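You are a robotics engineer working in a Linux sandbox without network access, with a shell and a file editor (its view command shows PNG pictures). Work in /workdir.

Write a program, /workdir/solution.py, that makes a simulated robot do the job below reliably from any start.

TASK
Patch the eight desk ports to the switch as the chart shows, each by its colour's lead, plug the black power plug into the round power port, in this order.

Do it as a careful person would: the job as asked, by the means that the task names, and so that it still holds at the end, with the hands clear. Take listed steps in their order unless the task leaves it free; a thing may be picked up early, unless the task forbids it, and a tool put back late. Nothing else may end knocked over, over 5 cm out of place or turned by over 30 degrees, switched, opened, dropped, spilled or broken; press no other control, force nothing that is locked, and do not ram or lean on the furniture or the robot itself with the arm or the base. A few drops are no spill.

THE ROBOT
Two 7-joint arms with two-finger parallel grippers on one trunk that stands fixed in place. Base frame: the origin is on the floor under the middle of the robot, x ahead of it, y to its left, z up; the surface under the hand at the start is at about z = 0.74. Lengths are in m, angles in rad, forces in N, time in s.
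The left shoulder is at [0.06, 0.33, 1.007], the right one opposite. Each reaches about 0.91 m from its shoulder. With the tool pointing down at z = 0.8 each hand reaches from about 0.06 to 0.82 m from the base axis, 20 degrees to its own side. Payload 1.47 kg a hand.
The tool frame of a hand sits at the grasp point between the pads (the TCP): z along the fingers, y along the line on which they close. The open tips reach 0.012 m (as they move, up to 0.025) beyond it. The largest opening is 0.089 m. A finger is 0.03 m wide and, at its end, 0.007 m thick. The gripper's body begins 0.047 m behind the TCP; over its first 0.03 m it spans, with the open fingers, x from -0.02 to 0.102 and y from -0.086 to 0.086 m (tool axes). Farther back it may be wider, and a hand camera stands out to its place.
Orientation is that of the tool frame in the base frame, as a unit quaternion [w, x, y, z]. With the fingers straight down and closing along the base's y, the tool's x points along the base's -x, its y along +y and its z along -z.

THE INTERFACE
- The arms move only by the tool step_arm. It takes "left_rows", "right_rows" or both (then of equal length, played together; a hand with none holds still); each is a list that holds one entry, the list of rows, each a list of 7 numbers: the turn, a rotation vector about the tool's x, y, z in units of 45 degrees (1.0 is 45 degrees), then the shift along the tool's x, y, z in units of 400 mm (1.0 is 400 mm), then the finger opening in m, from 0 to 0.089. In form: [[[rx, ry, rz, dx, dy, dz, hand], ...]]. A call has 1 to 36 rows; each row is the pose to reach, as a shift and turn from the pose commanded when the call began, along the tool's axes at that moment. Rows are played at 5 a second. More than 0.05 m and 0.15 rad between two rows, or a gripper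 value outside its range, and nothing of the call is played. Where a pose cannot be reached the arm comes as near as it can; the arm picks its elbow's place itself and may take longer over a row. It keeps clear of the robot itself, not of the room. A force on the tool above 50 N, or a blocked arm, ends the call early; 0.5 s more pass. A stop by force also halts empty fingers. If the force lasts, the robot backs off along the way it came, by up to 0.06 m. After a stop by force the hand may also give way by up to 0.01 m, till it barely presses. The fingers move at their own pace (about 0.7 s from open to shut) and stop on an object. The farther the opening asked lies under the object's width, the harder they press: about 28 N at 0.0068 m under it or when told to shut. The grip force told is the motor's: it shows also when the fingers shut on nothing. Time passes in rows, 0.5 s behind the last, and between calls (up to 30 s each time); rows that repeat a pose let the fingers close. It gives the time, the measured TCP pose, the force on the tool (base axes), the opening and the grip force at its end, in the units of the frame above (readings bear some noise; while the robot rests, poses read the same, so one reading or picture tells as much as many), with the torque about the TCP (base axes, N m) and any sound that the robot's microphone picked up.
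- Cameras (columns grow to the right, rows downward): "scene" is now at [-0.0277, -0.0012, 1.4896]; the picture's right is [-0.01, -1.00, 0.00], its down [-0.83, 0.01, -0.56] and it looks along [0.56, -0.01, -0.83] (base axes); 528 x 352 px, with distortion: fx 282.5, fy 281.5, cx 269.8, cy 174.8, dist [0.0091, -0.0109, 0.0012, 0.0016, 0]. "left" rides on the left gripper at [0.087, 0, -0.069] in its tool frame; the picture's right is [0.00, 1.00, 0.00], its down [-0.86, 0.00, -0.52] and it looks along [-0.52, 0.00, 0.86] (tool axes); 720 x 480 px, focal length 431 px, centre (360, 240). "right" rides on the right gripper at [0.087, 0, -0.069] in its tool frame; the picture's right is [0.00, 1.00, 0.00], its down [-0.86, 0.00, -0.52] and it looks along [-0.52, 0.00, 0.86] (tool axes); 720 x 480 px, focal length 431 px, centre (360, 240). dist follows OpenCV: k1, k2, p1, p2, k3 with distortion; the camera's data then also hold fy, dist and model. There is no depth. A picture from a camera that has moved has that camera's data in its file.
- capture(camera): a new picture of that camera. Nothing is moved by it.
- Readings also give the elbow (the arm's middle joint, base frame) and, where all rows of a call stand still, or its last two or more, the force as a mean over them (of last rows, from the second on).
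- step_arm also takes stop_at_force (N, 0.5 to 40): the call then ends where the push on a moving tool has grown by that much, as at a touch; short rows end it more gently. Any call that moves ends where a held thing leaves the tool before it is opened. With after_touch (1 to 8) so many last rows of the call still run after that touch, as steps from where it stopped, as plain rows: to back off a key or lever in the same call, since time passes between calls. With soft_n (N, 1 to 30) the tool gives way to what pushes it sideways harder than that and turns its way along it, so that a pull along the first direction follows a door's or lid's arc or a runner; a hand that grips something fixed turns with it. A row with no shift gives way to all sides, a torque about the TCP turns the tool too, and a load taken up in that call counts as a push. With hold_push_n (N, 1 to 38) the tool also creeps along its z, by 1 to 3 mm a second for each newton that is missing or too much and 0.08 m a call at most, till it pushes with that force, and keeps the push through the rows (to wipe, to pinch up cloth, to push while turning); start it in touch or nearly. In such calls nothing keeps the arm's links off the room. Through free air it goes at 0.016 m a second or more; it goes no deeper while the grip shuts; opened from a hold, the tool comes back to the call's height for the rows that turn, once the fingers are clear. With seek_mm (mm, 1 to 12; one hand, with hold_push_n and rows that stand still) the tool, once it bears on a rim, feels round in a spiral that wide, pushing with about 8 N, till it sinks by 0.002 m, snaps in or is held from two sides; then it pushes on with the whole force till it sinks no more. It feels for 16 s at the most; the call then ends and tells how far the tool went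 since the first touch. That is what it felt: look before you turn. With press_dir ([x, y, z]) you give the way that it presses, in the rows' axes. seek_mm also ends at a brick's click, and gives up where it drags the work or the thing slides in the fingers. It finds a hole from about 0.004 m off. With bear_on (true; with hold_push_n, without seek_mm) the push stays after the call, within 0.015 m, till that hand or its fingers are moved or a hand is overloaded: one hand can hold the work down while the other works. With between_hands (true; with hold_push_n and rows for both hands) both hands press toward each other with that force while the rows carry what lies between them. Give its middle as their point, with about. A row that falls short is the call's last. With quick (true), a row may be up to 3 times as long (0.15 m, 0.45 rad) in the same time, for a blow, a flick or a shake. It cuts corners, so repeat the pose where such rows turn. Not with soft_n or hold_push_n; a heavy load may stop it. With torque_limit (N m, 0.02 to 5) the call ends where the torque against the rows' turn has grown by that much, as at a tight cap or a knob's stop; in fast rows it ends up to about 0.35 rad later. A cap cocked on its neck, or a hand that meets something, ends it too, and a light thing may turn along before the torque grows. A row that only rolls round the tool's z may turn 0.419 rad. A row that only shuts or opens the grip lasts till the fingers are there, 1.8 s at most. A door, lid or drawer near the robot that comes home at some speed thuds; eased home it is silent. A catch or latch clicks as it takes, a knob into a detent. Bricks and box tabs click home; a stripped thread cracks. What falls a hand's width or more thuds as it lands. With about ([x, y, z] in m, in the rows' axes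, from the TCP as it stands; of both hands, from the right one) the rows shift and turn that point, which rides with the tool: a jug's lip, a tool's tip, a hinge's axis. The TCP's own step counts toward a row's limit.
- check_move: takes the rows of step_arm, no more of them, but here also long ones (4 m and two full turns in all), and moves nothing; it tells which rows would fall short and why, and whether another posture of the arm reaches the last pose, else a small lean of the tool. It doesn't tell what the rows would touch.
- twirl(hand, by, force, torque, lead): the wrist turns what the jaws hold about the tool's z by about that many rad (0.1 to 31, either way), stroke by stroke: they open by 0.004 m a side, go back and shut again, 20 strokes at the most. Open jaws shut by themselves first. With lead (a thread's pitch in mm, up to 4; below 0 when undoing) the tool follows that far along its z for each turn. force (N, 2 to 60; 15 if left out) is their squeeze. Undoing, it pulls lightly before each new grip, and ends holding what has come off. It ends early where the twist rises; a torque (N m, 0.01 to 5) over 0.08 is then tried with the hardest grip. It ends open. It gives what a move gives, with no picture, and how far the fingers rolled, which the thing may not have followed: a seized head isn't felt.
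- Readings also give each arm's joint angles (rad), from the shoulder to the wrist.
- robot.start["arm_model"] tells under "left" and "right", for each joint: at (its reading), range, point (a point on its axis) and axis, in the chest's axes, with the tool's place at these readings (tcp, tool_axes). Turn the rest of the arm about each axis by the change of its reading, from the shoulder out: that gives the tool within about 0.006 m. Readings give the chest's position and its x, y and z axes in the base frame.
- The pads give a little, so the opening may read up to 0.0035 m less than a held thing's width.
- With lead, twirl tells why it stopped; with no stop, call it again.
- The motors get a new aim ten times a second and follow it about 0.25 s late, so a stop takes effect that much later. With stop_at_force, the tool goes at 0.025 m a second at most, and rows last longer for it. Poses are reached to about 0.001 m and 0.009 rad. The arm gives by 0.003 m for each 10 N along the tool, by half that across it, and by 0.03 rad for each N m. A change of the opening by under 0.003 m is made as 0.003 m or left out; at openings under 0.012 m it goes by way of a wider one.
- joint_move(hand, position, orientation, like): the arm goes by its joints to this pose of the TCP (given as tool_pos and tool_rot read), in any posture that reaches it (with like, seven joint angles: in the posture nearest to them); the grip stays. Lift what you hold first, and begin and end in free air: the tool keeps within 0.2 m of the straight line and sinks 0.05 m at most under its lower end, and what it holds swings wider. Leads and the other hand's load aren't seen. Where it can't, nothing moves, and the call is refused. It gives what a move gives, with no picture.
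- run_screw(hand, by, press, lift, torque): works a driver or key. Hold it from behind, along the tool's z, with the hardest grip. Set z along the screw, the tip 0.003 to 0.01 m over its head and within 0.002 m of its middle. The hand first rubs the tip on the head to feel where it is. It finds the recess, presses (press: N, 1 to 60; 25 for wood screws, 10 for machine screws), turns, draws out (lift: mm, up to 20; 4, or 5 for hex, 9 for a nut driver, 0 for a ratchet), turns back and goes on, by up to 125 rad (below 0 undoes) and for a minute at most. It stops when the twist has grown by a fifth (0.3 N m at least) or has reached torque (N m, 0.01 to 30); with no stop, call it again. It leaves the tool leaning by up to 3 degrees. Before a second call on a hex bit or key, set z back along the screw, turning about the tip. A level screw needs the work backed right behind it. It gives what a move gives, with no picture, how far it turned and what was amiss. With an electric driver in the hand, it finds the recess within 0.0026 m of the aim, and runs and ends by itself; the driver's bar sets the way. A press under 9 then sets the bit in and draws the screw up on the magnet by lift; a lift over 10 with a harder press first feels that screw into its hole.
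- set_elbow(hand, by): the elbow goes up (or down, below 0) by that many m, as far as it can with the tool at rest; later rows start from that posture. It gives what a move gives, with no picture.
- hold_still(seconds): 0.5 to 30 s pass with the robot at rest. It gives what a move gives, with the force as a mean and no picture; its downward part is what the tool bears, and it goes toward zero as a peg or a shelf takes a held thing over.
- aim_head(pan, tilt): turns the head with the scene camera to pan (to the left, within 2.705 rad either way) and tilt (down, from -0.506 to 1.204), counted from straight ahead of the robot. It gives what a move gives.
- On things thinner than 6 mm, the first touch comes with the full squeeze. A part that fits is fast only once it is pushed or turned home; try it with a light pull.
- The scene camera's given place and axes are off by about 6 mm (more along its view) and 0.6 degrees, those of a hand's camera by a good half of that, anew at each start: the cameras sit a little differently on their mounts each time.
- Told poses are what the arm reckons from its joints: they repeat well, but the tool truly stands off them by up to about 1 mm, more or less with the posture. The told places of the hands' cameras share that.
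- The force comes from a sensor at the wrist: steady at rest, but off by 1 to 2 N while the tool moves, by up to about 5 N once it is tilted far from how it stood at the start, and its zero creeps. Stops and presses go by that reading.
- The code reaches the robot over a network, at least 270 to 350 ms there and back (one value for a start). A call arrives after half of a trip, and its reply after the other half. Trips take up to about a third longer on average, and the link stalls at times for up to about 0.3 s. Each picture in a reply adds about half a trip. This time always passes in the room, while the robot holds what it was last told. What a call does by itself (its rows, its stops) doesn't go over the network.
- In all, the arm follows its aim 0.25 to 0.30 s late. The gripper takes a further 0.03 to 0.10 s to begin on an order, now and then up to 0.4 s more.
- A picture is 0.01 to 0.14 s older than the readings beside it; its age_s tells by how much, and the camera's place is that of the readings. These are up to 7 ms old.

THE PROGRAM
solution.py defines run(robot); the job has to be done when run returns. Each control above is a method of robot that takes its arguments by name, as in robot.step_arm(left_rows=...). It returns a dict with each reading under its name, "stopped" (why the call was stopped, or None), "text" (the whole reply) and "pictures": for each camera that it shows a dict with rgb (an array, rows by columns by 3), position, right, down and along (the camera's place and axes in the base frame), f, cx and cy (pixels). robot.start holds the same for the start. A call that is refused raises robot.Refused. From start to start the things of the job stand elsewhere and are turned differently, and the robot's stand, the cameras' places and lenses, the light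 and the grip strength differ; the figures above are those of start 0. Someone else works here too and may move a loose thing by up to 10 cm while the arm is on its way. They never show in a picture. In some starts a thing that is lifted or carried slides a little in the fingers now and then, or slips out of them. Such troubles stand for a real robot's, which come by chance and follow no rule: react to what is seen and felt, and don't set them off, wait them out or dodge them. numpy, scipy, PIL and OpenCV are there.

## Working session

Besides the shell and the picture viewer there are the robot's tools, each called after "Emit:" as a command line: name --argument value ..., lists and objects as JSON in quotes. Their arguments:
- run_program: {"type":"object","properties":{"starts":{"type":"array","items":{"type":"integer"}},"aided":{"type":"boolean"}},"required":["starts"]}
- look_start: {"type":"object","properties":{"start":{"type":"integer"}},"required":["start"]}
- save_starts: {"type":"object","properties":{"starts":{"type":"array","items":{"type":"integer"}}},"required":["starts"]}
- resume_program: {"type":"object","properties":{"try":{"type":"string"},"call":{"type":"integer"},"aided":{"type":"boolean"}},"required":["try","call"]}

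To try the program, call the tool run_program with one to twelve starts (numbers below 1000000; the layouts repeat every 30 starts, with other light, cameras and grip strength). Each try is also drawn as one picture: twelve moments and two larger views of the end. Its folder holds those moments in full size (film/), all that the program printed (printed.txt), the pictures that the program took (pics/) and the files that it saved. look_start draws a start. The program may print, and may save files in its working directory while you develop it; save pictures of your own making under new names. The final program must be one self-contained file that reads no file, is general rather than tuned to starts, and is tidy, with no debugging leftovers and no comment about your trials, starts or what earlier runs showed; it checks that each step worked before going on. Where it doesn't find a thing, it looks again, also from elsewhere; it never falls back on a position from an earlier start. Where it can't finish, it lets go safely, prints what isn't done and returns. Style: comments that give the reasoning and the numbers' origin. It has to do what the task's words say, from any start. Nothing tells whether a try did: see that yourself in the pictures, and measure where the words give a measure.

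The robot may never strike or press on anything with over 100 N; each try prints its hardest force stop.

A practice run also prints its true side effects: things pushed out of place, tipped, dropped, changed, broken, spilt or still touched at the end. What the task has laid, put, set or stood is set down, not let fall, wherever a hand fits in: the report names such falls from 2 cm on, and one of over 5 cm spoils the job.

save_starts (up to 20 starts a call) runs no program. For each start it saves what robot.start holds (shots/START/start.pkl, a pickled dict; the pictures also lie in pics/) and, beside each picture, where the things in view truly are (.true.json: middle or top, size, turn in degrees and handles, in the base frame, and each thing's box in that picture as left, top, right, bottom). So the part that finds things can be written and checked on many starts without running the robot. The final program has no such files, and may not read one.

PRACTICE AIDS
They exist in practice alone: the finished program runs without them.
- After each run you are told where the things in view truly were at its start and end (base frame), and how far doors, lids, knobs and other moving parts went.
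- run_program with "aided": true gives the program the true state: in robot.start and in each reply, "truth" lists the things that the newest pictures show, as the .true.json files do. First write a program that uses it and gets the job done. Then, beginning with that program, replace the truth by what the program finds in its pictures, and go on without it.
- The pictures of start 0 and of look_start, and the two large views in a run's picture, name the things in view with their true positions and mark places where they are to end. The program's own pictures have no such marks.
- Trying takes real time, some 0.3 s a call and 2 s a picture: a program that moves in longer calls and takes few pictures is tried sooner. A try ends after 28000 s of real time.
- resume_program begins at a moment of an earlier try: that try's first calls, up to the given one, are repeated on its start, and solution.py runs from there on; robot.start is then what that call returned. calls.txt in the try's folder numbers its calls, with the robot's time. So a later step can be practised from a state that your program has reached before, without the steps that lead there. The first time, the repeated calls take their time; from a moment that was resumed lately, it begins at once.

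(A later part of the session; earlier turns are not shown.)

```bash
cd /workdir && ls && wc -l src/*.py dev/*.py && cat src/a_head.py src/b_view.py src/c_rack.py
```

```text
build.sh
dev
mont.py
pics
runs
shots
show.py
solution.py
src
start0
tr.sh
v
   62 src/a_head.py
   53 src/b_view.py
   46 src/c_rack.py
   48 src/d_calib.py
   37 src/e_colour.py
  194 src/f_plan.py
  167 src/g_arm.py
  346 src/h_job.py
   56 dev/base.py
   36 dev/c1.py
   22 dev/dbg.py
   29 dev/e1.py
   24 dev/e2.py
   27 dev/e3.py
   13 dev/e4.py
    9 dev/fake.py
   23 dev/geo.py
   40 dev/lib.py
   13 dev/t1.py
   50 dev/t2.py
   22 dev/t3.py
    9 dev/t4.py
   24 dev/t5.py
   19 dev/t6.py
    9 dev/t7.py
   29 dev/t8.py
   17 dev/t9.py
  107 dev/x1.py
 1531 total
import itertools
from dataclasses import dataclass, replace

import cv2
import numpy as np
from scipy import ndimage
from scipy.optimize import least_squares, linear_sum_assignment
from scipy.spatial.transform import Rotation

TABLE = 0.74
UP = np.array([0.0, 0.0, 1.0])

PITCH = 0.030
PORT_Y = (3.5 - np.arange(8)) * PITCH
SWITCH_Z, PANEL_X, PANEL_Z, POWER_Y = 0.032, 0.105, 0.085, -0.145
RACK_LEFT, RACK_RIGHT = 0.140, -0.170
SWITCH_TOP, PANEL_TOP, PANEL_DEPTH = 0.055, 0.120, 0.045


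def rot(axis, angle):
    return Rotation.from_euler(axis, angle).as_matrix()


def unit(angle):
    return np.array([np.cos(angle), np.sin(angle), 0.0])


def wrap(angle):
    return (angle + np.pi) % (2 * np.pi) - np.pi


def grid(xs, ys, zs):
    return np.array(list(itertools.product(np.atleast_1d(xs), np.atleast_1d(ys), np.atleast_1d(zs))))


class Frame:
    def __init__(self, origin, axes):
        self.origin, self.axes = np.array(origin, float), np.array(axes, float)

    @classmethod
    def level(cls, x, y, z, yaw):
        return cls([x, y, z], rot("z", yaw))

    @property
    def yaw(self):
        return np.arctan2(self.axes[1, 0], self.axes[0, 0])

    def out(self, points):
        return np.asarray(points) @ self.axes.T + self.origin

    def into(self, points):
        return (np.asarray(points) - self.origin) @ self.axes

    def __mul__(self, other):
        return Frame(self.out(other.origin), self.axes @ other.axes)

    def inverse(self):
        return Frame(-self.origin @ self.axes, self.axes.T)


def nudge(six):
    return Frame(six[:3], Rotation.from_rotvec(six[3:]).as_matrix())


class View:
    def __init__(self, picture, error=np.zeros(6), opening=None):
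        self.rgb = picture["rgb"].astype(np.float32)
        axes = np.array([picture["right"], picture["down"], picture["along"]]).T
        self.told = Frame(picture["position"], Rotation.from_matrix(axes).as_matrix())
        self.pose = self.told * nudge(error)
        self.focal = np.array([picture["f"], picture.get("fy", picture["f"])])
        self.centre = np.array([picture["cx"], picture["cy"]]) - 0.5
        self.dist = picture.get("dist")
        self.log = np.log(self.rgb.mean(axis=2) + 8)
        self.free = np.ones(self.log.shape, np.float32)
        if opening is not None:
            self.mask_fingers(opening)

    def mask_fingers(self, opening):
        for side in (-1, 1):
            inner = opening / 2 - 0.003
            corners = grid([-0.018, 0.018], side * np.array([inner, inner + 0.013]), [-0.04, tip_reach(opening) + 0.003])
            knuckle = grid([-0.018, 0.018], side * (inner + 0.035), -0.035)
            points = MOUNT.into(np.vstack([corners, knuckle]))
            hull = cv2.convexHull((points[:, :2] / points[:, 2:] * self.focal + self.centre).astype(np.int32))
            cv2.fillConvexPoly(self.free, hull, 0)
        self.free = cv2.erode(self.free, np.ones((15, 15), np.uint8))

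    def project(self, points, pose=None):
        p = (pose or self.pose).into(points)
        xy = p[..., :2] / np.maximum(p[..., 2:], 1e-3)
        if self.dist is not None:
            r2 = np.minimum((xy ** 2).sum(-1, keepdims=True), 2.0)
            xy = xy * (1 + self.dist[0] * r2 + self.dist[1] * r2 ** 2)
        return xy * self.focal + self.centre

    def on_level(self, pixels, z):
        xy = (np.asarray(pixels, float) - self.centre) / self.focal
        rays = np.concatenate([xy, np.ones_like(xy[..., :1])], -1) @ self.pose.axes.T
        return self.pose.origin + rays * ((z - self.pose.origin[2]) / rays[..., 2:])


def sample(image, pixels):
    flat = np.clip(pixels.reshape(-1, 2), -10, 1e4).astype(np.float32)
    count = len(flat)
    flat = np.vstack([flat, np.zeros((-count % 1024, 2), np.float32)]).reshape(-1, 1024, 2)
    values = cv2.remap(image, flat, None, cv2.INTER_LINEAR, borderMode=cv2.BORDER_CONSTANT)
    return values.reshape(-1, *image.shape[2:])[:count].reshape(*pixels.shape[:-1], *image.shape[2:])


def tip_reach(opening):
    return 0.025 - 0.013 * (opening / 0.089) ** 2


MOUNT = Frame([0.0866, 0.0, -0.0686], np.array([[0, 1, 0], [-0.85592, 0, -0.51711], [-0.51711, 0, 0.85592]]).T)


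def match_rack(view, points, light, xs, ys, yaws, blur):
    image = cv2.GaussianBlur(view.log, (0, 0), blur)
    shifts = grid(xs, ys, TABLE)
    best = (-1.0, None)
    for yaw in yaws:
        pixels = view.project(shifts[:, None] + points @ rot("z", yaw).T)
        seen, value = sample(view.free, pixels) > 0.99, sample(image, pixels)
        count = np.maximum(seen.sum(1, keepdims=True), 1)
        a = (value - (value * seen).sum(1, keepdims=True) / count) * seen
        b = (light - (light * seen).sum(1, keepdims=True) / count) * seen
        score = (a * b).sum(1) / np.sqrt(((a * a).sum(1) + 0.01 * count[:, 0]) * (b * b).sum(1) + 1e-9)
        score *= np.minimum(1, seen.mean(1) / 0.8)
        k = score.argmax()
        if score[k] > best[0]:
            best = (score[k], Frame.level(*shifts[k], yaw))
    return best


def rough_rack(view):
    ys = np.linspace(RACK_RIGHT + 0.012, RACK_LEFT - 0.012, 12)
    dark = np.vstack([grid([0.012, 0.05, 0.088], ys, SWITCH_TOP), grid(0, ys, 0.012)])
    ends = [RACK_RIGHT - 0.03, RACK_LEFT + 0.03]
    light = np.vstack([grid([-0.015, -0.035], ys, 0), grid(PANEL_X + 0.015, ys, PANEL_TOP), grid(PANEL_X, ys, 0.066),
                       grid(np.linspace(0.0, 0.1, 5), ends, SWITCH_TOP)])
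    level = np.r_[np.zeros(len(dark)), np.ones(len(light))]
    return match_rack(view, np.vstack([dark, light]), level, np.arange(0.35, 0.80, 0.008), np.arange(-0.45, 0.45, 0.008),
                      np.arange(-0.3, 0.31, 0.06), 1.2)


def fine_rack(view, near):
    dark, light = [], []
    for y in PORT_Y:
        dark += [grid(0, y + np.array([-0.003, 0.003]), SWITCH_Z), grid(0, y + np.array([-0.015, 0.015]), SWITCH_Z),
                 grid(0, y, SWITCH_Z - 0.014), grid(PANEL_X, y + np.array([-0.003, 0.003]), PANEL_Z)]
        light += [grid(0, y + np.array([-0.009, 0.009]), SWITCH_Z), grid(0, y, SWITCH_Z + np.array([-0.007, 0.007])),
                  grid(PANEL_X, y, PANEL_Z - 0.02)]
    dark.append(grid(0, np.r_[PORT_Y[0] + np.array([0.021, 0.03, 0.039]), PORT_Y[7] - np.array([0.021, 0.03, 0.05])], SWITCH_Z))
    dark, light = np.vstack(dark), np.vstack(light)
    level = np.r_[np.zeros(len(dark)), np.ones(len(light))]
    for span, step, turn in ((0.036, 0.002, 0.02), (0.003, 0.0005, 0.005)):
        around = np.arange(-span, span + 1e-6, step)
        score, near = match_rack(view, np.vstack([dark, light]), level, near.origin[0] + around, near.origin[1] + around,
                                 near.yaw + turn * np.arange(-4, 5), 1.0)
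    return score, near
```

```bash
cd /workdir && cat src/d_calib.py src/e_colour.py src/f_plan.py
```

```text
SWITCH_PORTS, PANEL_PORTS = grid(0, PORT_Y, SWITCH_Z), grid(PANEL_X, PORT_Y, PANEL_Z)
POWER_PORT = np.array([0.0, POWER_Y, SWITCH_Z])
HOLE = np.array([0.0065, 0.0045])


def sight_port(view, rack, port, search):
    step = 0.00025
    ray = rack.into(view.pose.origin) - port
    if -ray[0] < 0.3 * np.linalg.norm(ray):
        return None
    margin = round(search / step)
    ys, zs = (np.arange(-n, n + 1) * step for n in np.round((HOLE + 0.002) / step) + margin)
    pixels = view.project(rack.out(port + np.stack(np.broadcast_arrays(0, ys, zs[:, None]), -1)))
    model = (np.abs(ys[margin:-margin]) > HOLE[0]) | (np.abs(zs[margin:-margin, None]) > HOLE[1])
    model = cv2.GaussianBlur(model.astype(np.float32), (0, 0), 1.5)
    score = cv2.matchTemplate(sample(np.sqrt(view.rgb.max(2)), pixels), model, cv2.TM_CCOEFF_NORMED)
    row, col = np.unravel_index(score.argmax(), score.shape)
    if score[row, col] < 0.8 or not (0 < row < 2 * margin and 0 < col < 2 * margin):
        return None
    if sample(view.free, pixels[row:row + model.shape[0], col:col + model.shape[1]]).min() < 0.99:
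        return None
    peak = [(a - c) / (a - 2 * b + c) / 2 for a, b, c in (score[row, col - 1:col + 2], score[row - 1:row + 2, col])]
    return port + np.array([0, col - margin + peak[0], row - margin + peak[1]]) * step


def calibrate(views, rack):
    error = np.zeros(6)
    for search in (0.008, 0.003):
        sightings = []
        for view in views:
            view.pose = view.told * nudge(error)
            for port in np.vstack([SWITCH_PORTS, PANEL_PORTS]):
                seen = sight_port(view, rack, port, search)
                if seen is not None:
                    sightings.append((view, port, view.project(rack.out(seen))))
        if len(sightings) < 20:
            return None

        def misses(x):
            place, mount = Frame.level(*x[:4]), nudge(x[4:])
            pixels = [view.project(place.out(port), view.told * mount) - pixel for view, port, pixel in sightings]
            return np.r_[np.ravel(pixels), (x[2] - TABLE) / 0.0005, x[4:7] / 0.005, x[7:] / 0.01]

        fit = least_squares(misses, np.r_[rack.origin, rack.yaw, error], loss="soft_l1", f_scale=0.5, x_scale=0.001)
        rack, error = Frame.level(*fit.x[:4]), fit.x[4:]
    return rack, error


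TINTS = {"red": (2, 0.73), "orange": (25, 0.81), "yellow": (46, 0.82), "green": (131, 0.60),
         "blue": (224, 0.71), "purple": (275, 0.51), "pink": (330, 0.42)}
COLOURS = [*TINTS, "white"]
LABEL = {name: k + 1 for k, name in enumerate([*COLOURS, "black"])}


def tint_labels(balanced):
    hue, saturation, value = cv2.split(cv2.cvtColor(balanced.astype(np.float32), cv2.COLOR_RGB2HSV))
    hues, full = np.array(list(TINTS.values())).T
    apart = np.abs((np.arange(361)[:, None] - hues + 180) % 360 - 180)
    nearest = apart.argmin(1)[hue.astype(int)]
    tinted = (saturation > 0.55 * full[nearest]) & (saturation * value > 0.2) & (apart.min(1)[hue.astype(int)] < 22)
    return np.where(tinted, nearest + 1, 0).astype(np.uint8)


def name_swatches(colours, grey):
    hue, saturation, _ = cv2.cvtColor((colours / grey).astype(np.float32)[None], cv2.COLOR_RGB2HSV)[0].T
    seen = saturation * np.exp(1j * np.radians(hue))
    known = np.array([s * np.exp(1j * np.radians(h)) for h, s in TINTS.values()] + [0])
    cost = np.abs(seen[:, None] - known)
    rows, cols = linear_sum_assignment(cost)
    return [COLOURS[k] for k in cols], cost[rows, cols].max()


def read_swatches(views, rack, centres, spread):
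    colours = []
    for centre in centres:
        found = []
        for view in views:
            pixels = view.project(rack.out(centre + spread))
            found += list(sample(view.rgb, pixels)[sample(view.free, pixels) > 0.99] / np.median(view.rgb, axis=(0, 1)))
        if not found:
            return None, 1.0
        colours.append(np.median(found, axis=0))
    return name_swatches(np.array(colours), 1.0)


FRONT_EDGE = -0.20
SOLIDS = np.array([[[0.0, RACK_RIGHT, 0], [PANEL_X, RACK_LEFT, SWITCH_TOP]],
                   [[PANEL_X, RACK_RIGHT, 0], [PANEL_X + PANEL_DEPTH, RACK_LEFT, PANEL_TOP]],
                   [[PANEL_X + PANEL_DEPTH, -0.04, 0], [0.45, 0.015, 0.04]],
                   [[0.26, 0.03, 0], [0.45, 0.46, 0.36]],
                   [[0.30, -0.41, 0], [0.45, -0.31, 0.04]]])


@dataclass(frozen=True)
class Shape:
    width: float
    height: float
    nose_width: float
    rear: float = -0.013
    front: float = 0.010
    tip: float = 0.023
    boot: float = -0.023


PATCH_PLUG = Shape(0.014, 0.012, 0.012)
POWER_PLUG = Shape(0.011, 0.011, 0.0055, tip=0.0195, boot=-0.021)


def shape_of(colour):
    return POWER_PLUG if colour == "black" else PATCH_PLUG


@dataclass
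class Sighting:
    place: Frame
    score: float


class Plan:
    CELL = 0.001
    CORNER = np.array([-0.24, -0.66])
    SIZE = (540, 1280)

    def __init__(self, view, rack, floor=0.0):
        self.floor, self.level = floor, floor + 0.006
        self.eye = rack.into(view.pose.origin)
        cells = np.array([[0, 0], [0, 100], [100, 0], [100, 100]], float)
        rays = view.pose.into(rack.out(self.points(cells, self.level)))
        lens = np.array([[view.focal[0], 0, view.centre[0]], [0, view.focal[1], view.centre[1]], [0, 0, 1]])
        homography = lens @ np.array([(rays[2] - rays[0]) / 100, (rays[1] - rays[0]) / 100, rays[0]]).T

        def flatten(image):
            return cv2.warpPerspective(image, homography, self.SIZE[::-1], flags=cv2.INTER_LINEAR | cv2.WARP_INVERSE_MAP)

        rows, cols = np.indices(self.SIZE)
        depth = homography[2, 0] * cols + homography[2, 1] * rows + homography[2, 2]
        seen = ((flatten(view.free) > 0.99) & (depth > 0) & (depth < 0.55)).astype(np.uint8)
        seen[:round((FRONT_EDGE - self.CORNER[0]) / self.CELL)] = 0
        self.table = seen.copy()
        for low, high in SOLIDS:
            self.fill(self.table, self.outline(low - 0.003, high + 0.003), 0)
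        if floor:
            top = np.zeros_like(seen)
            self.fill(top, self.outline(SOLIDS[0, 0] + floor * UP, SOLIDS[0, 1]), 1)
            self.seen = (seen & top) > 0
        else:
            self.seen = self.table > 0
        rgb = flatten(cv2.GaussianBlur(view.rgb, (0, 0), 0.7))
        plain = rgb[::4, ::4][self.table[::4, ::4] > 0] if self.table[::4, ::4].any() else view.rgb.reshape(-1, 3)
        self.grey = np.median(plain, axis=0)
        self.rgb = rgb / self.grey
        self.labels = tint_labels(self.rgb)
        value = self.rgb.mean(2)
        bare = (self.seen & (cv2.dilate(self.labels, np.ones((9, 9), np.uint8)) == 0)).astype(np.float32)
        ground = np.where(bare, value, cv2.blur(value * bare, (61, 61)) / np.maximum(cv2.blur(bare, (61, 61)), 1e-3))
        contrast = value / np.maximum(cv2.medianBlur(np.clip(ground * 100, 0, 255).astype(np.uint8), 51) / 100, 0.05)
        neutral = (self.labels == 0) & (np.ptp(self.rgb, axis=2) < 0.2)
        self.contrast = contrast  # DEBUG
        self.labels[neutral & (contrast > 1.27)] = LABEL["white"]
        self.labels[neutral & (contrast < 0.6)] = LABEL["black"]
        self.labels[~self.seen] = 0

    def points(self, cells, z):
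        xy = np.asarray(cells)[..., ::-1] * self.CELL + self.CORNER
        return np.concatenate([xy, np.full_like(xy[..., :1], z)], -1)

    def cells(self, points):
        drop = np.maximum(self.eye[2] - points[..., 2:], 0.02)
        xy = self.eye[:2] + (points[..., :2] - self.eye[:2]) * (self.eye[2] - self.level) / drop
        return ((xy - self.CORNER) / self.CELL)[..., ::-1]

    def outline(self, low, high, place=None):
        corners = grid(*np.array([low, high]).T)
        return self.cells(corners if place is None else place.out(corners))

    @staticmethod
    def fill(image, cells, value):
        cv2.fillConvexPoly(image, cv2.convexHull(np.round(cells * 16).astype(np.int32)), value, shift=4)

    def plug_parts(self, shape, place, corner, size):
        def draw(x0, x1, width, z0, z1):
            mask = np.zeros((size, size), np.uint8)
            thin = np.array([self.CELL, self.CELL, 0]) / 2
            self.fill(mask, self.outline([x0, -width / 2, z0] + thin, [x1, width / 2, z1] - thin, place) - corner, 1)
            return mask

        axis = shape.height / 2
        body = draw(shape.rear, shape.front, shape.width, 0, shape.height)
        boot = draw(shape.boot, shape.rear, shape.width * 0.4, axis - 0.001, axis + 0.001) & ~body
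        cable = draw(shape.boot - 0.01, shape.boot, shape.width * 0.2, axis - 0.001, axis) & ~body
        nose = draw(shape.front, shape.tip, shape.nose_width, axis - shape.nose_width / 3, axis + shape.nose_width / 3) & ~body
        return body, boot, cable, nose

    def template(self, colour, place, corner, size):
        body, boot, cable, nose = self.plug_parts(shape_of(colour), place, corner, size)
        wide = np.ones((7, 7), np.uint8)
        beside = cv2.dilate(body | boot, wide) & ~(body | boot | nose | cv2.dilate(cable, wide))
        ahead = nose if colour in TINTS else cv2.dilate(nose, wide) & ~(nose | body | beside)
        parts = ((body, 0.65), (boot, 0.2), (cable, 0.15), (beside, -0.7), (ahead, -0.4))
        return sum(mask * np.float32(weight / max(mask.sum(), 1)) for mask, weight in parts)

    def hide(self, low, high):
        hidden = np.zeros(self.SIZE, np.uint8)
        self.fill(hidden, self.outline(low, high), 1)
        self.seen &= hidden == 0
        self.labels[hidden > 0] = 0

    def things(self, colour):
        things = (self.labels > 0) & ((self.labels != LABEL["black"]) | (colour == "black"))
        return cv2.morphologyEx(things.astype(np.uint8), cv2.MORPH_OPEN, np.ones((2, 2), np.uint8))

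    def share(self, image, place, xs, ys, z):
        points = grid(np.arange(*xs, self.CELL), np.arange(*ys, self.CELL), z)
        return sample(image.astype(np.float32), self.cells(place.out(points))).mean()

    def finger_room(self, colour, place):
        shape, things = shape_of(colour), self.things(colour)
        others = things & (self.labels != LABEL[colour]) & (self.labels != LABEL["white"] if colour == "black" else 1)
        if self.share(others, place, (shape.boot, shape.front - 0.002), (-0.003, 0.003), 0.009) > 0.06:
            return None
        itself = np.zeros(self.SIZE, np.uint8)
        self.fill(itself, self.outline([shape.rear - 0.002, -shape.width / 2 - 0.002, 0], [shape.tip, shape.width / 2 + 0.002, 0.013], place), 1)
        things &= ~itself
        thick = cv2.morphologyEx(things, cv2.MORPH_OPEN, np.ones((9, 9), np.uint8))
        sides = [(-0.021, -0.008), (0.008, 0.021)]
        if max(self.share(thick, place, (-0.023, 0.009), ys, 0.008) for ys in sides) > 0.06:
            return None
        return 0.0052 if max(self.share(things, place, (-0.024, 0.010), ys, 0.002) for ys in sides) > 0.02 else 0.0025

    def strands(self, colour):
        own = (self.labels == LABEL[colour]).astype(np.float32)
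        soft = cv2.GaussianBlur(own, (0, 0), 1.5)
        along_x, along_y = np.gradient(soft)
        twice = [cv2.GaussianBlur(part, (0, 0), 5) for part in (along_x ** 2 - along_y ** 2, 2 * along_x * along_y, along_x ** 2 + along_y ** 2)]
        middle = (soft > 0.5) & (soft > cv2.dilate(soft, np.ones((3, 3))) - 0.05) & (np.hypot(*twice[:2]) > 0.8 * twice[2])
        blocked = self.things(colour) | ~self.seen
        places = []
        for row, col in np.argwhere(middle)[::4]:
            place = Frame.level(*self.points([col, row], self.level), np.arctan2(twice[1][row, col], twice[0][row, col]) / 2 + np.pi / 2)
            place.origin = self.eye + (place.origin - self.eye) * (self.eye[2] - self.floor - 0.002) / (self.eye[2] - self.level)
            if self.share(own, place, (-0.012, 0.012), (-0.001, 0.001), 0) > 0.75:
                crowd = max(self.share(blocked, place, (-0.017, 0.017), ys, 0) for ys in [(-0.019, -0.005), (0.005, 0.019)])
                place.origin[2] = self.floor
                places.append((place, crowd))
        return places

    def plugs(self, colour):
        own = self.labels == LABEL[colour]
        thick = cv2.morphologyEx(own.astype(np.uint8), cv2.MORPH_OPEN, cv2.getStructuringElement(cv2.MORPH_ELLIPSE, (8, 8)))
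        half, play = 42, 14
        padded = cv2.GaussianBlur(np.pad(own.astype(np.float32), half + play), (0, 0), 0.7)
        found = []
        for _ in range(8):
            weight = cv2.blur(thick.astype(np.float32), (15, 15))
            row, col = np.unravel_index(weight.argmax(), weight.shape)
            if weight[row, col] < 0.25:
                break
            window = padded[row:row + 2 * (half + play) + 1, col:col + 2 * (half + play) + 1]
            middle = self.points([col, row], self.floor)

            def best(headings):
                fits = []
                for heading in headings:
                    model = self.template(colour, Frame.level(*middle, heading), [col - half, row - half], 2 * half + 1)
                    _, score, _, at = cv2.minMaxLoc(cv2.matchTemplate(window, model, cv2.TM_CCORR))
                    fits.append((score, heading, np.array(at) - play))
                return max(fits, key=lambda fit: fit[0])

            score, heading, shift = best(best(np.arange(0, 2 * np.pi, 0.17))[1] + np.arange(-0.12, 0.13, 0.02))
            place = Frame.level(*self.points(np.array([col, row]) + shift, self.floor), heading)
            cv2.circle(thick, (int(col), int(row)), 7, 0, -1)
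            if score > 0.55:
                self.fill(thick, self.outline([-0.02, -0.008, 0], [0.024, 0.008, 0.012], place), 0)
                found.append(Sighting(place, score))
        found.sort(key=lambda plug: -plug.score)
        return [plug for k, plug in enumerate(found)
                if all(np.linalg.norm(plug.place.origin - other.place.origin) > 0.012 for other in found[:k])][:2]
```

```bash
cd /workdir && cat src/g_arm.py
```

```text
DOWN = np.diag([-1.0, 1.0, -1.0])
OPEN = 0.089
TRAVEL_Z = TABLE + 0.18
REST_JOINTS = [-0.75, -0.6, 0.0, 2.3, 0.0, 1.4, -2.7]


def stance(point, yaw=0.0, pitch=0.0, roll=0.0):
    return np.array([*point, yaw, pitch, roll], float)


def tool_frame(pose):
    return Frame(pose[:3], rot("z", pose[3]) @ rot("y", -pose[4]) @ rot("x", pose[5]) @ DOWN)


def pose_of(frame, near_yaw):
    yaw, lean, roll = Rotation.from_matrix(frame.axes @ DOWN).as_euler("ZYX")
    return stance(frame.origin, near_yaw + wrap(yaw - near_yaw), -lean, roll)


def shifted(pose, by):
    return pose + np.r_[by, 0, 0, 0]


def at_height(pose, z):
    return shifted(pose, (z - pose[2]) * UP)


def hand_points(opening):
    xs = [-0.015, 0.0, 0.015]
    reach = [(0.02, 0.008), (0.0, 0.014), (-0.02, 0.028), (-0.035, 0.045)]
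    fingers = [grid(xs, [-opening / 2 - out, opening / 2 + out], z) for z, out in reach]
    body = grid([-0.02, 0.02], np.linspace(-0.078, 0.078, 9), [-0.047, -0.075])
    camera = grid(np.linspace(0.03, 0.11, 5), [-0.025, 0.025], [-0.047, -0.075])
    wrist = grid([-0.05, 0.0, 0.05], [-0.06, 0.0, 0.06], [-0.11, -0.18, -0.25])
    return np.vstack([*fingers, body, camera, wrist])


class Arm:
    def __init__(self, robot, name):
        self.robot, self.name = robot, name
        self.side = 1 if name == "left" else -1
        self.shoulder = np.array([0.06, 0.33 * self.side, 1.007])
        self.reading = robot.start
        self.aim = pose_of(self.frame, 0.0)
        self.opening = min(OPEN, self.width)
        self.error = np.zeros(6)
        self.rack = None
        self.parked = False
        self.heard = ""

    @property
    def frame(self):
        w, x, y, z = self.reading[self.name + "_tool_rot"]
        return Frame(self.reading[self.name + "_tool_pos"], Rotation.from_quat([x, y, z, w]).as_matrix())

    @property
    def pose(self):
        return pose_of(self.frame, self.aim[3])

    @property
    def width(self):
        return self.reading[self.name + "_gripper_width"]

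    @property
    def force(self):
        return np.array(self.reading[self.name + "_contact_force"])

    def azimuth(self, point):
        return np.arctan2(*(point[:2] - self.shoulder[:2])[::-1])

    def bearing(self, pose):
        arm = tool_frame(pose).into(self.shoulder) + [0, 0, 0.247]
        stretch = np.hypot(arm[2], np.hypot(arm[0], arm[1]) - 0.076)
        rough = pose[3] - self.azimuth(pose)
        return stretch, self.side * (rough + wrap(np.arctan2(arm[1], arm[0]) - rough))

    def reaches(self, pose):
        stretch, turn = self.bearing(pose)
        swing = np.arccos(np.clip((0.351 ** 2 + stretch ** 2 - 0.298 ** 2) / (2 * 0.351 * stretch), -1, 1))
        return 0.15 < stretch < 0.635 and 0.1 - 0.6 * min(swing, 0.8) < turn < 6.05

    def at(self, point, yaw=0.0, pitch=0.0, roll=0.0):
        return stance(self.rack.out(point), self.rack.yaw + yaw, pitch, roll)

    def clears(self, pose, opening):
        points = self.rack.into(tool_frame(pose).out(hand_points(opening)))[:, None]
        return not ((points > SOLIDS[:, 0] - 0.004) & (points < SOLIDS[:, 1] + 0.004)).all(2).any()

    def can_follow(self, *ways):
        poses = self.path(ways, 0.5, 1.0)
        answer = self.robot.check_move(**{self.name + "_rows": [self.rows(poses, self.opening)]})
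        note("   check", answer["text"][:200])  # DEBUG
        return "would fall short" not in answer["text"]

    def rows(self, poses, opening):
        base = tool_frame(self.aim).inverse()
        moves = [base * tool_frame(p) for p in poses]
        return [[*(Rotation.from_matrix(m.axes).as_rotvec() / (np.pi / 4)).tolist(), *(m.origin / 0.4).tolist(), float(opening)]
                for m in moves]

    def play(self, poses, opening=None, **options):
        self.opening = self.opening if opening is None else opening
        self.parked = False
        for first in range(0, len(poses), 36):
            part = poses[first:first + 36]
            self.reading = self.robot.step_arm(**{self.name + "_rows": [self.rows(part, self.opening)]}, **options)
            self.aim = part[-1]
            self.heard += str(self.reading.get("heard") or "")
            trace(self)  # DEBUG
            miss = self.pose - self.aim
            short = np.linalg.norm(miss[:3]) > 0.006 + np.linalg.norm(self.force) / 1500 or np.abs(miss[3:]).max() > 0.07
            if self.reading["stopped"] or short:
                self.aim = self.pose
                return False
        return True

    def path(self, ways, step, turn=0.13):
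        poses, here = [], self.aim
        for way in ways:
            if way is not ways[-1] and np.abs(way - here).max() < 1e-4:
                continue
            count = max(1, int(np.ceil(max(np.linalg.norm(way[:3] - here[:3]) / step, np.abs(way[3:] - here[3:]).sum() / turn))))
            poses += [here + (way - here) * k / count for k in range(1, count + 1)]
            here = way
        return poses

    def move(self, *ways, step=0.04, opening=None, **options):
        return self.play(self.path(ways, step), opening, **options)

    def settle(self, pose):
        miss = self.pose - pose
        if np.abs(miss[:3]).max() > 0.0006 or np.abs(miss[3:]).max() > 0.012:
            self.aim = self.pose
            self.move(pose)

    def jaws(self, opening):
        self.play([self.aim], opening)

    def ways_to(self, pose):
        top = max(TRAVEL_Z, min(self.aim[2], pose[2]))
        return [at_height(self.aim, max(top, self.aim[2])), at_height(pose, max(top, pose[2])), pose]

    def travel(self, pose, opening=OPEN):
        self.aim = self.pose
        if self.move(*self.ways_to(pose), opening=opening):
            return True
        self.park()
        return self.move(*self.ways_to(pose), opening=opening)

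    def park(self):
        if self.parked:
            return
        rest = stance([0.27, 0.56 * self.side, 1.05], 1.2 * self.side)
        if self.aim[2] < 1.0:
            self.move(at_height(self.aim, 1.0))
        x, y, z, w = Rotation.from_matrix(tool_frame(rest).axes).as_quat()
        self.reading = self.robot.joint_move(hand=self.name, position=rest[:3].tolist(), orientation=[w, x, y, z], like=REST_JOINTS)
        self.aim, self.parked = rest, True
        trace(self)  # DEBUG

    def look(self):
        reply = self.robot.capture(camera=self.name)
        view = View(reply["pictures"][self.name], self.error, self.width)
        record(self, reply, view)  # DEBUG
        return view
```

```bash
cd /workdir && cat src/h_job.py
```

```text
TIP = 0.0245
GRIP_BACK = 0.007
CARRY_Z = 0.09
CHART_SQUARES = grid(0.288, np.linspace(0.367, 0.076, 8), 0.152)


@dataclass
class Grip:
    arm: Arm
    pose: np.ndarray
    place: Frame
    opening: float
    cost: float
    direct: bool = False
    on_cable: bool = False


def grips_at(arm, place, back, tips, opening):
    point = place.out([-back, 0, 0])
    for lean, flip, turns in itertools.product((0.0, 0.1, 0.2, 0.3), (0, 1), (0, 1, -1)):
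        pose = arm.at(point, place.yaw + np.pi * (flip + 2 * turns))
        outward = arm.azimuth(pose) - pose[3]
        pose[4:] = lean * np.cos(outward), lean * np.sin(outward)
        pose[2] += tips + 0.012 * abs(pose[4]) + (opening / 2 + 0.004) * abs(pose[5])
        pose[:3] -= TIP * tool_frame(pose).axes[:, 2]
        if arm.reaches(pose) and arm.reaches(shifted(pose, 0.09 * UP)) and arm.clears(pose, opening):
            awkward = 3 * lean + 0.15 * max(0, arm.bearing(pose)[1] - 2.5)
            yield pose, awkward, not lean and not flip and abs(pose[3]) < 2.4


class Job:
    def __init__(self, robot):
        self.robot = robot
        self.arms = [Arm(robot, "left"), Arm(robot, "right")]
        self.active = self.arms[0]
        self.ports = {"black": [POWER_PORT]}
        self.seated = set()
        self.where = {}
        self.avoid = []

    def use(self, arm):
        for other in self.arms:
            if other is not arm:
                other.park()
        self.active = arm
        return arm

    def survey(self):
        rack = rough_rack(View(self.robot.start["pictures"]["scene"]))[1]
        for arm in self.arms:
            arm.park()
        views = {}
        for arm in self.arms[::-1]:
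            self.use(arm)
            views[arm] = []
            for (x, y, z), yaw, pitch in [((-0.13, 0.03, 0.20), 0, 0.45), ((-0.07, 0.05, 0.12), 0, 0.6),
                                          ((-0.05, 0.06, 0.11), 0.7, 0.2), ((-0.04, 0.10, 0.11), 1.3, 0.0)]:
                pose = stance(rack.out([x, arm.side * y, z]), arm.side * yaw, pitch)
                if arm.reaches(pose):
                    (arm.move if views[arm] else arm.travel)(pose)
                    views[arm].append(arm.look())
                    if len(views[arm]) == 1:
                        rack = fine_rack(views[arm][0], rack)[1]
            arm.rack, arm.error = calibrate(views[arm], rack)
            note("calib", arm.rack.origin, arm.rack.yaw, arm.error)  # DEBUG
            for y in (0.26, 0.42):
                self.overview(np.array([0.0, arm.side * y]), arm)
        arm = self.arms[0]
        pose = arm.at([-0.10, 0.22, 0.24], 0, 0.85)
        pose[3] = max(0, arm.azimuth(pose) + 0.1)
        arm.travel(pose)
        chart = read_swatches([arm.look()], arm.rack, CHART_SQUARES, grid(0, [-0.004, 0, 0.004], [-0.003, 0.003]))
        desks = read_swatches(views[arm], arm.rack, PANEL_PORTS, grid(0, [-0.0095, 0, 0.0095], [-0.0095, 0.0095]))
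        note(chart, desks)  # DEBUG
        for colour in COLOURS:
            self.ports[colour] = [SWITCH_PORTS[chart[0].index(colour)], PANEL_PORTS[desks[0].index(colour)]]

    def plan_from(self, arm, floor=0.0, view=None):
        plan = Plan(view or arm.look(), arm.rack, floor)
        for colour, end in self.seated:
            port = self.ports[colour][end]
            plan.hide(port + [-0.036, -0.009, -0.008], port + [0, 0.009, 0.008])
        return plan

    def overview(self, spot, arm=None):
        options = []
        for hand in [arm] if arm else self.arms:
            pose = hand.at([*spot, 0.22])
            pose[3] = hand.side * max(0, hand.side * hand.azimuth(pose) + 0.2)
            pose = shifted(pose, -0.05 * unit(pose[3]))
            away = np.linalg.norm(pose[:2] - hand.shoulder[:2])
            short = away - np.clip(away, 0.24, 0.64)
            options.append((abs(short) + 0.03 * (hand is not self.active), hand, shifted(pose, -short * unit(hand.azimuth(pose)))))
        _, arm, pose = min(options, key=lambda option: option[0])
        self.use(arm).travel(pose)
        view = arm.look()
        plan = self.plan_from(arm, view=view)
        for colour in LABEL:
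            if not any((colour, end) in self.seated for end in (0, 1)):
                plugs = [plug.place.origin[:2] for plug in plan.plugs(colour) if plug.score > 0.7]
                if plugs:
                    self.where[colour] = np.mean(plugs, axis=0)
        return plan, view

    def side_of(self, colour):
        return 1 if self.where.get(colour, self.ports[colour][0])[1] > -0.015 else -1

    def search(self, colour):
        side = self.side_of(colour)
        spots = [self.where[colour]] if colour in self.where else []
        spots += [np.array([x, s * y]) for s in (side, -side) for x, y in [(-0.08, 0.24), (0.1, 0.27), (-0.06, 0.03), (-0.06, 0.45), (0.1, 0.45)]]
        best = (0, None)
        for count, spot in enumerate(spots):
            plan, view = self.overview(spot)
            for level in (plan, self.plan_from(self.active, SWITCH_TOP, view)):
                plugs = [plug for plug in level.plugs(colour) if plug.score > 0.66]
                if plugs:
                    return level, plugs
            strands = len(plan.strands(colour))
            best = max(best, (strands, plan), key=lambda option: option[0])
            if count >= 3 and best[0] > 8:
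                break
        return best[1], []

    def seating(self, arm, colour, port, depth, axis=0.021):
        return arm.at(port + [depth - shape_of(colour).tip - GRIP_BACK, 0, axis])

    def penalty(self, arm, pose):
        return sum(2.0 for hand, failed in self.avoid if hand is arm and np.linalg.norm(failed[:3] - pose[:3]) < 0.015 and abs(failed[3] - pose[3]) < 0.3)

    def plug_grips(self, plan, plugs, colour, port):
        opening = shape_of(colour).width + 0.009
        for rank, plug in enumerate(sorted(plugs, key=lambda plug: abs(plug.place.origin[1]))):
            tips = plan.finger_room(colour, plug.place)
            note("   plug", plug.place.origin.round(4), round(plug.place.yaw, 2), round(plug.score, 2), tips)  # DEBUG
            for arm in self.arms if tips else []:
                for pose, awkward, plain in grips_at(arm, plug.place, GRIP_BACK, tips, opening):
                    direct = plain and arm.reaches(self.seating(arm, colour, port, 0.018))
                    cost = awkward + 0.9 * (not direct) + rank + 10 * tips + 0.1 * (arm is not self.active) + self.penalty(arm, pose)
                    yield Grip(arm, pose, plug.place, opening, cost, direct)

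    def cable_grips(self, plan, plugs, colour):
        boots = [plug.place.out([-0.045, 0, 0]) for plug in plugs]
        fixed = [self.ports[colour][end] for end in (0, 1) if (colour, end) in self.seated]
        for place, crowd in plan.strands(colour):
            if plugs:
                far, plug = min((np.linalg.norm(place.origin - boot), k) for k, boot in enumerate(boots))
            else:
                far = 0.3 - min([np.linalg.norm(place.origin - port) for port in fixed], default=0.3)
            for arm in self.arms if crowd < 0.15 else []:
                for pose, awkward, _ in grips_at(arm, place, 0.0, 0.0003, 0.016):
                    cost = 2.5 + 2 * awkward + 15 * far + 15 * crowd + self.penalty(arm, pose)
                    yield Grip(arm, pose, plugs[plug].place if plugs and far < 0.05 else None, 0.016, cost, on_cable=True)

    def moved(self, grip, spot):
        arm = grip.arm
        turn = wrap(spot.yaw - grip.place.yaw)
        point = spot.out(grip.place.into(arm.rack.into(grip.pose[:3])))
        return stance(arm.rack.out(point), grip.pose[3] + turn, *grip.pose[4:])

    def staging(self, plan, grip, colour, port):
        if plan.floor:
            return None
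        others = (plan.things(colour) > 0) & (plan.labels != LABEL[colour]) | ~plan.seen
        room = ndimage.distance_transform_edt(~others).astype(np.float32) * plan.CELL
        x, y, heading = grid(np.arange(-0.09, 0.14, 0.015), np.arange(-0.45, 0.45, 0.015), np.arange(-1.05, 1.06, 0.15)).T
        free = np.min([sample(room, plan.cells(np.c_[x + k * np.cos(heading), y + k * np.sin(heading), 0 * x])) for k in (-0.04, -0.01, 0.02)], axis=0)
        side = self.side_of(colour)
        cost = (np.hypot(x - grip.place.origin[0], y - grip.place.origin[1]) + 0.5 * np.hypot(x + 0.02, y - side * 0.24)
                + 0.05 * np.abs(heading - side * 0.3) + 3 * np.maximum(0, 0.04 - free))
        if (colour, 0) in self.seated:
            free[np.hypot(x + 0.05, y - self.ports[colour][0][1]) > 0.3] = 0
        inserting = [arm for arm in self.arms if arm.reaches(self.seating(arm, colour, port, 0.018))]
        for k in sorted(np.flatnonzero(free > 0.022), key=cost.__getitem__)[:2500]:
            spot = Frame.level(x[k], y[k], 0, heading[k])
            pose = self.moved(grip, spot)
            if not (grip.arm.reaches(pose) and grip.arm.clears(pose, 0.03)):
                continue
            for arm in inserting:
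                again = [arm.at(spot.out([ahead, 0, 0.027]), heading[k] - arm.side * 0.1) for ahead in (-0.025, 0.015)]
                if all(arm.reaches(pose) and arm.clears(pose, 0.05) for pose in again):
                    return spot
        return None

    def take(self, grip, colour, port):
        arm = self.use(grip.arm)
        for _ in range(3):
            hover = shifted(grip.pose, 0.1 * UP)
            if not arm.travel(hover, OPEN if arm.clears(hover, OPEN) else 0.04):
                return None
            plan = self.plan_from(arm, grip.place.origin[2] if grip.place else 0.0)
            plugs = [plug for plug in plan.plugs(colour) if plug.score > 0.66]
            options = self.cable_grips(plan, plugs, colour) if grip.on_cable else self.plug_grips(plan, plugs, colour, port)
            options = [(np.linalg.norm(new.pose[:3] - grip.pose[:3]) + 0.05 * np.abs(new.pose[3:] - grip.pose[3:]).sum(), new)
                       for new in options if new.arm is arm and new.direct == grip.direct]
            change, new = min(options, key=lambda option: option[0] + 0.002 * option[1].cost, default=(1, None))
            if change > 0.025:
                return None
            grip = replace(new, place=new.place if new.place and grip.place else grip.place)
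            if change < 0.012:
                break
        above = shifted(grip.pose, 0.016 * UP)
        if not arm.move(shifted(grip.pose, 0.07 * UP), above, opening=grip.opening):
            return None
        arm.settle(above)
        arm.move(grip.pose, step=0.004, stop_at_force=4)
        if arm.pose[2] > grip.pose[2] + 0.004:
            return None
        arm.jaws(0.0)
        return replace(grip, pose=arm.pose) if arm.width > 0.001 else None

    def carry(self, arm, goal, side):
        here, there = arm.rack.into(arm.aim[:3]), arm.rack.into(goal[:3])
        top = max(TABLE + CARRY_Z + 0.02, goal[2], arm.aim[2] + 0.03)
        ways = [at_height(arm.aim, top), at_height(goal, top), goal]
        edge = RACK_LEFT + 0.07 if side > 0 else RACK_RIGHT - 0.07
        if side * here[1] > side * edge - 0.06 > side * there[1]:
            corner = arm.at([-0.06, side * min(side * edge, side * here[1]), 0])
            corner[3:] = goal[3:] + 0.3 * (arm.aim[3:] - goal[3:])
            ways.insert(1, at_height(corner, top))
        return arm.move(*ways, step=0.025)

    def put_down(self, arm, pose, opening, side):
        self.carry(arm, shifted(pose, 0.015 * UP), side)
        if arm.width > 0.001:
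            arm.move(at_height(arm.aim, pose[2]), step=0.004, stop_at_force=4)
        self.let_go(arm, opening)

    def let_go(self, arm, opening):
        arm.jaws(opening)
        arm.move(shifted(arm.aim, 0.03 * UP), step=0.015)

    def insert(self, grip, colour, port, side):
        arm, shape = grip.arm, shape_of(colour)
        axis = arm.rack.into(grip.pose[:3])[2] - grip.place.origin[2] - shape.height / 2

        def nose(depth, dy=0.0, dz=0.0):
            return self.seating(arm, colour, port + [0, dy, dz + 0.0005], depth, axis)

        sweep = side * 0.06 if port[0] == 0 else 0.0
        if not self.carry(arm, nose(-0.012, sweep, 0.035), side):
            return False
        view = arm.look()
        if not arm.move(nose(-0.009, sweep, 0.018), nose(-0.008, 0, 0.018), nose(-0.008), nose(-0.004), step=0.012):
            return False
        arm.settle(nose(-0.004))
        arm.look()  # DEBUG
        for dy, dz in [(0, 0), (0, 0.0025), (0.002, 0), (-0.002, 0), (0, -0.0025)]:
            if dy or dz:
                arm.move(nose(-0.004, dy, dz))
            arm.heard, rest = "", arm.force
            if not arm.move(nose(0.0055, dy, dz), step=0.004):
                return False
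            note("  probe", dy, dz, (arm.force - rest).round(1))  # DEBUG
            if (rest - arm.force)[0] < 4.0:
                if self.press_home(arm, nose(shape.tip - shape.front, dy, dz), rest):
                    return True
                break
            arm.move(nose(-0.004, *arm.rack.into(arm.aim[:3])[1:] - arm.rack.into(nose(0)[:3])[1:]))
        arm.move(nose(-0.012), nose(-0.012, 0, 0.035), step=0.012)
        return False

    def press_home(self, arm, home, rest):
        ahead, aside = arm.rack.axes[:, 0], np.zeros(3)
        for beyond in (0.005, 0.010, 0.015):
            arm.move(shifted(home, beyond * (ahead + 0.15 * UP) + aside), step=0.004)
            if "snap" in arm.heard or arm.width < 0.001:
                break
            load = arm.force - rest
            aside += (load - (load @ ahead) * ahead) / 5000
        arm.move(shifted(arm.aim, (arm.pose[:3] - arm.aim[:3]) * 1.1))
        return "snap" in arm.heard

    def plug_in(self, colour, end):
        port = self.ports[colour][end]
        self.avoid = []
        for _ in range(8):
            note("==", colour, end, self.active.reading["clock"])  # DEBUG
            plan, plugs = self.search(colour)
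            if plan is None:
                return False
            if plugs:
                self.where[colour] = plugs[-1].place.origin[:2]
            side = self.side_of(colour)
            grip = min(self.plug_grips(plan, plugs, colour, port), key=lambda grip: grip.cost, default=None)
            if grip is None or grip.cost > 2.5:
                grip = min([*self.cable_grips(plan, plugs, colour), *filter(None, [grip])], key=lambda grip: grip.cost, default=None)
            if grip is None:
                note("   no grip")  # DEBUG
                self.where.pop(colour, None)
                continue
            note("   grip", grip.arm.name, grip.pose.round(3), "cost %.2f" % grip.cost, "direct" * grip.direct, "cable" * grip.on_cable)  # DEBUG
            spot = grip.place and self.staging(plan, grip, colour, port)
            if grip.place and not spot and not grip.direct:
                spot = self.staging(self.overview(np.array([-0.03, side * 0.24]))[0], grip, colour, port)
            note("   spot", spot and (spot.origin.round(3), round(spot.yaw, 2)))  # DEBUG
            held = self.take(grip, colour, port)
            arm = grip.arm
            if held is None:
                note("   not taken")  # DEBUG
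                self.avoid.append((arm, grip.pose))
                self.let_go(arm, grip.opening)
                continue
            fits = abs(arm.width + 0.0004 - shape_of(colour).width) < 0.001
            if held.direct and fits and self.insert(held, colour, port, side):
                self.let_go(arm, shape_of(colour).width + 0.005)
                self.seated.add((colour, end))
                return True
            if arm.width > 0.001:
                if spot:
                    goal = self.moved(held, spot)
                elif held.direct:
                    goal = held.pose
                else:
                    pull = np.array([-0.04, side * 0.29, 0]) - arm.rack.into(held.pose[:3]) * [1, 1, 0]
                    goal = shifted(held.pose, pull * min(1, 0.13 / np.linalg.norm(pull)))
                self.put_down(arm, goal, held.opening, side)
                self.where[colour] = arm.rack.into(goal[:3])[:2]
            else:
                note("   lost")  # DEBUG
                self.where[colour] = arm.rack.into(arm.aim[:3])[:2]
                self.let_go(arm, held.opening)
        return False

    def work(self):
        self.survey()
        left = list(COLOURS)
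        while left:
            colour = min(left, key=lambda c: (-self.side_of(c), abs(self.where.get(c, (0, 0))[1])))
            left.remove(colour)
            for end in (0, 1):
                if not self.plug_in(colour, end):
                    print("not done", colour, end)
                    break
            self.active.park()
        if not self.plug_in("black", 0):
            print("not done", "power")
        self.overview(np.array([0.0, -0.02]))
        self.active.park()
        print(len(self.seated), "seated")


def run(robot):
    Job(robot).work()
```

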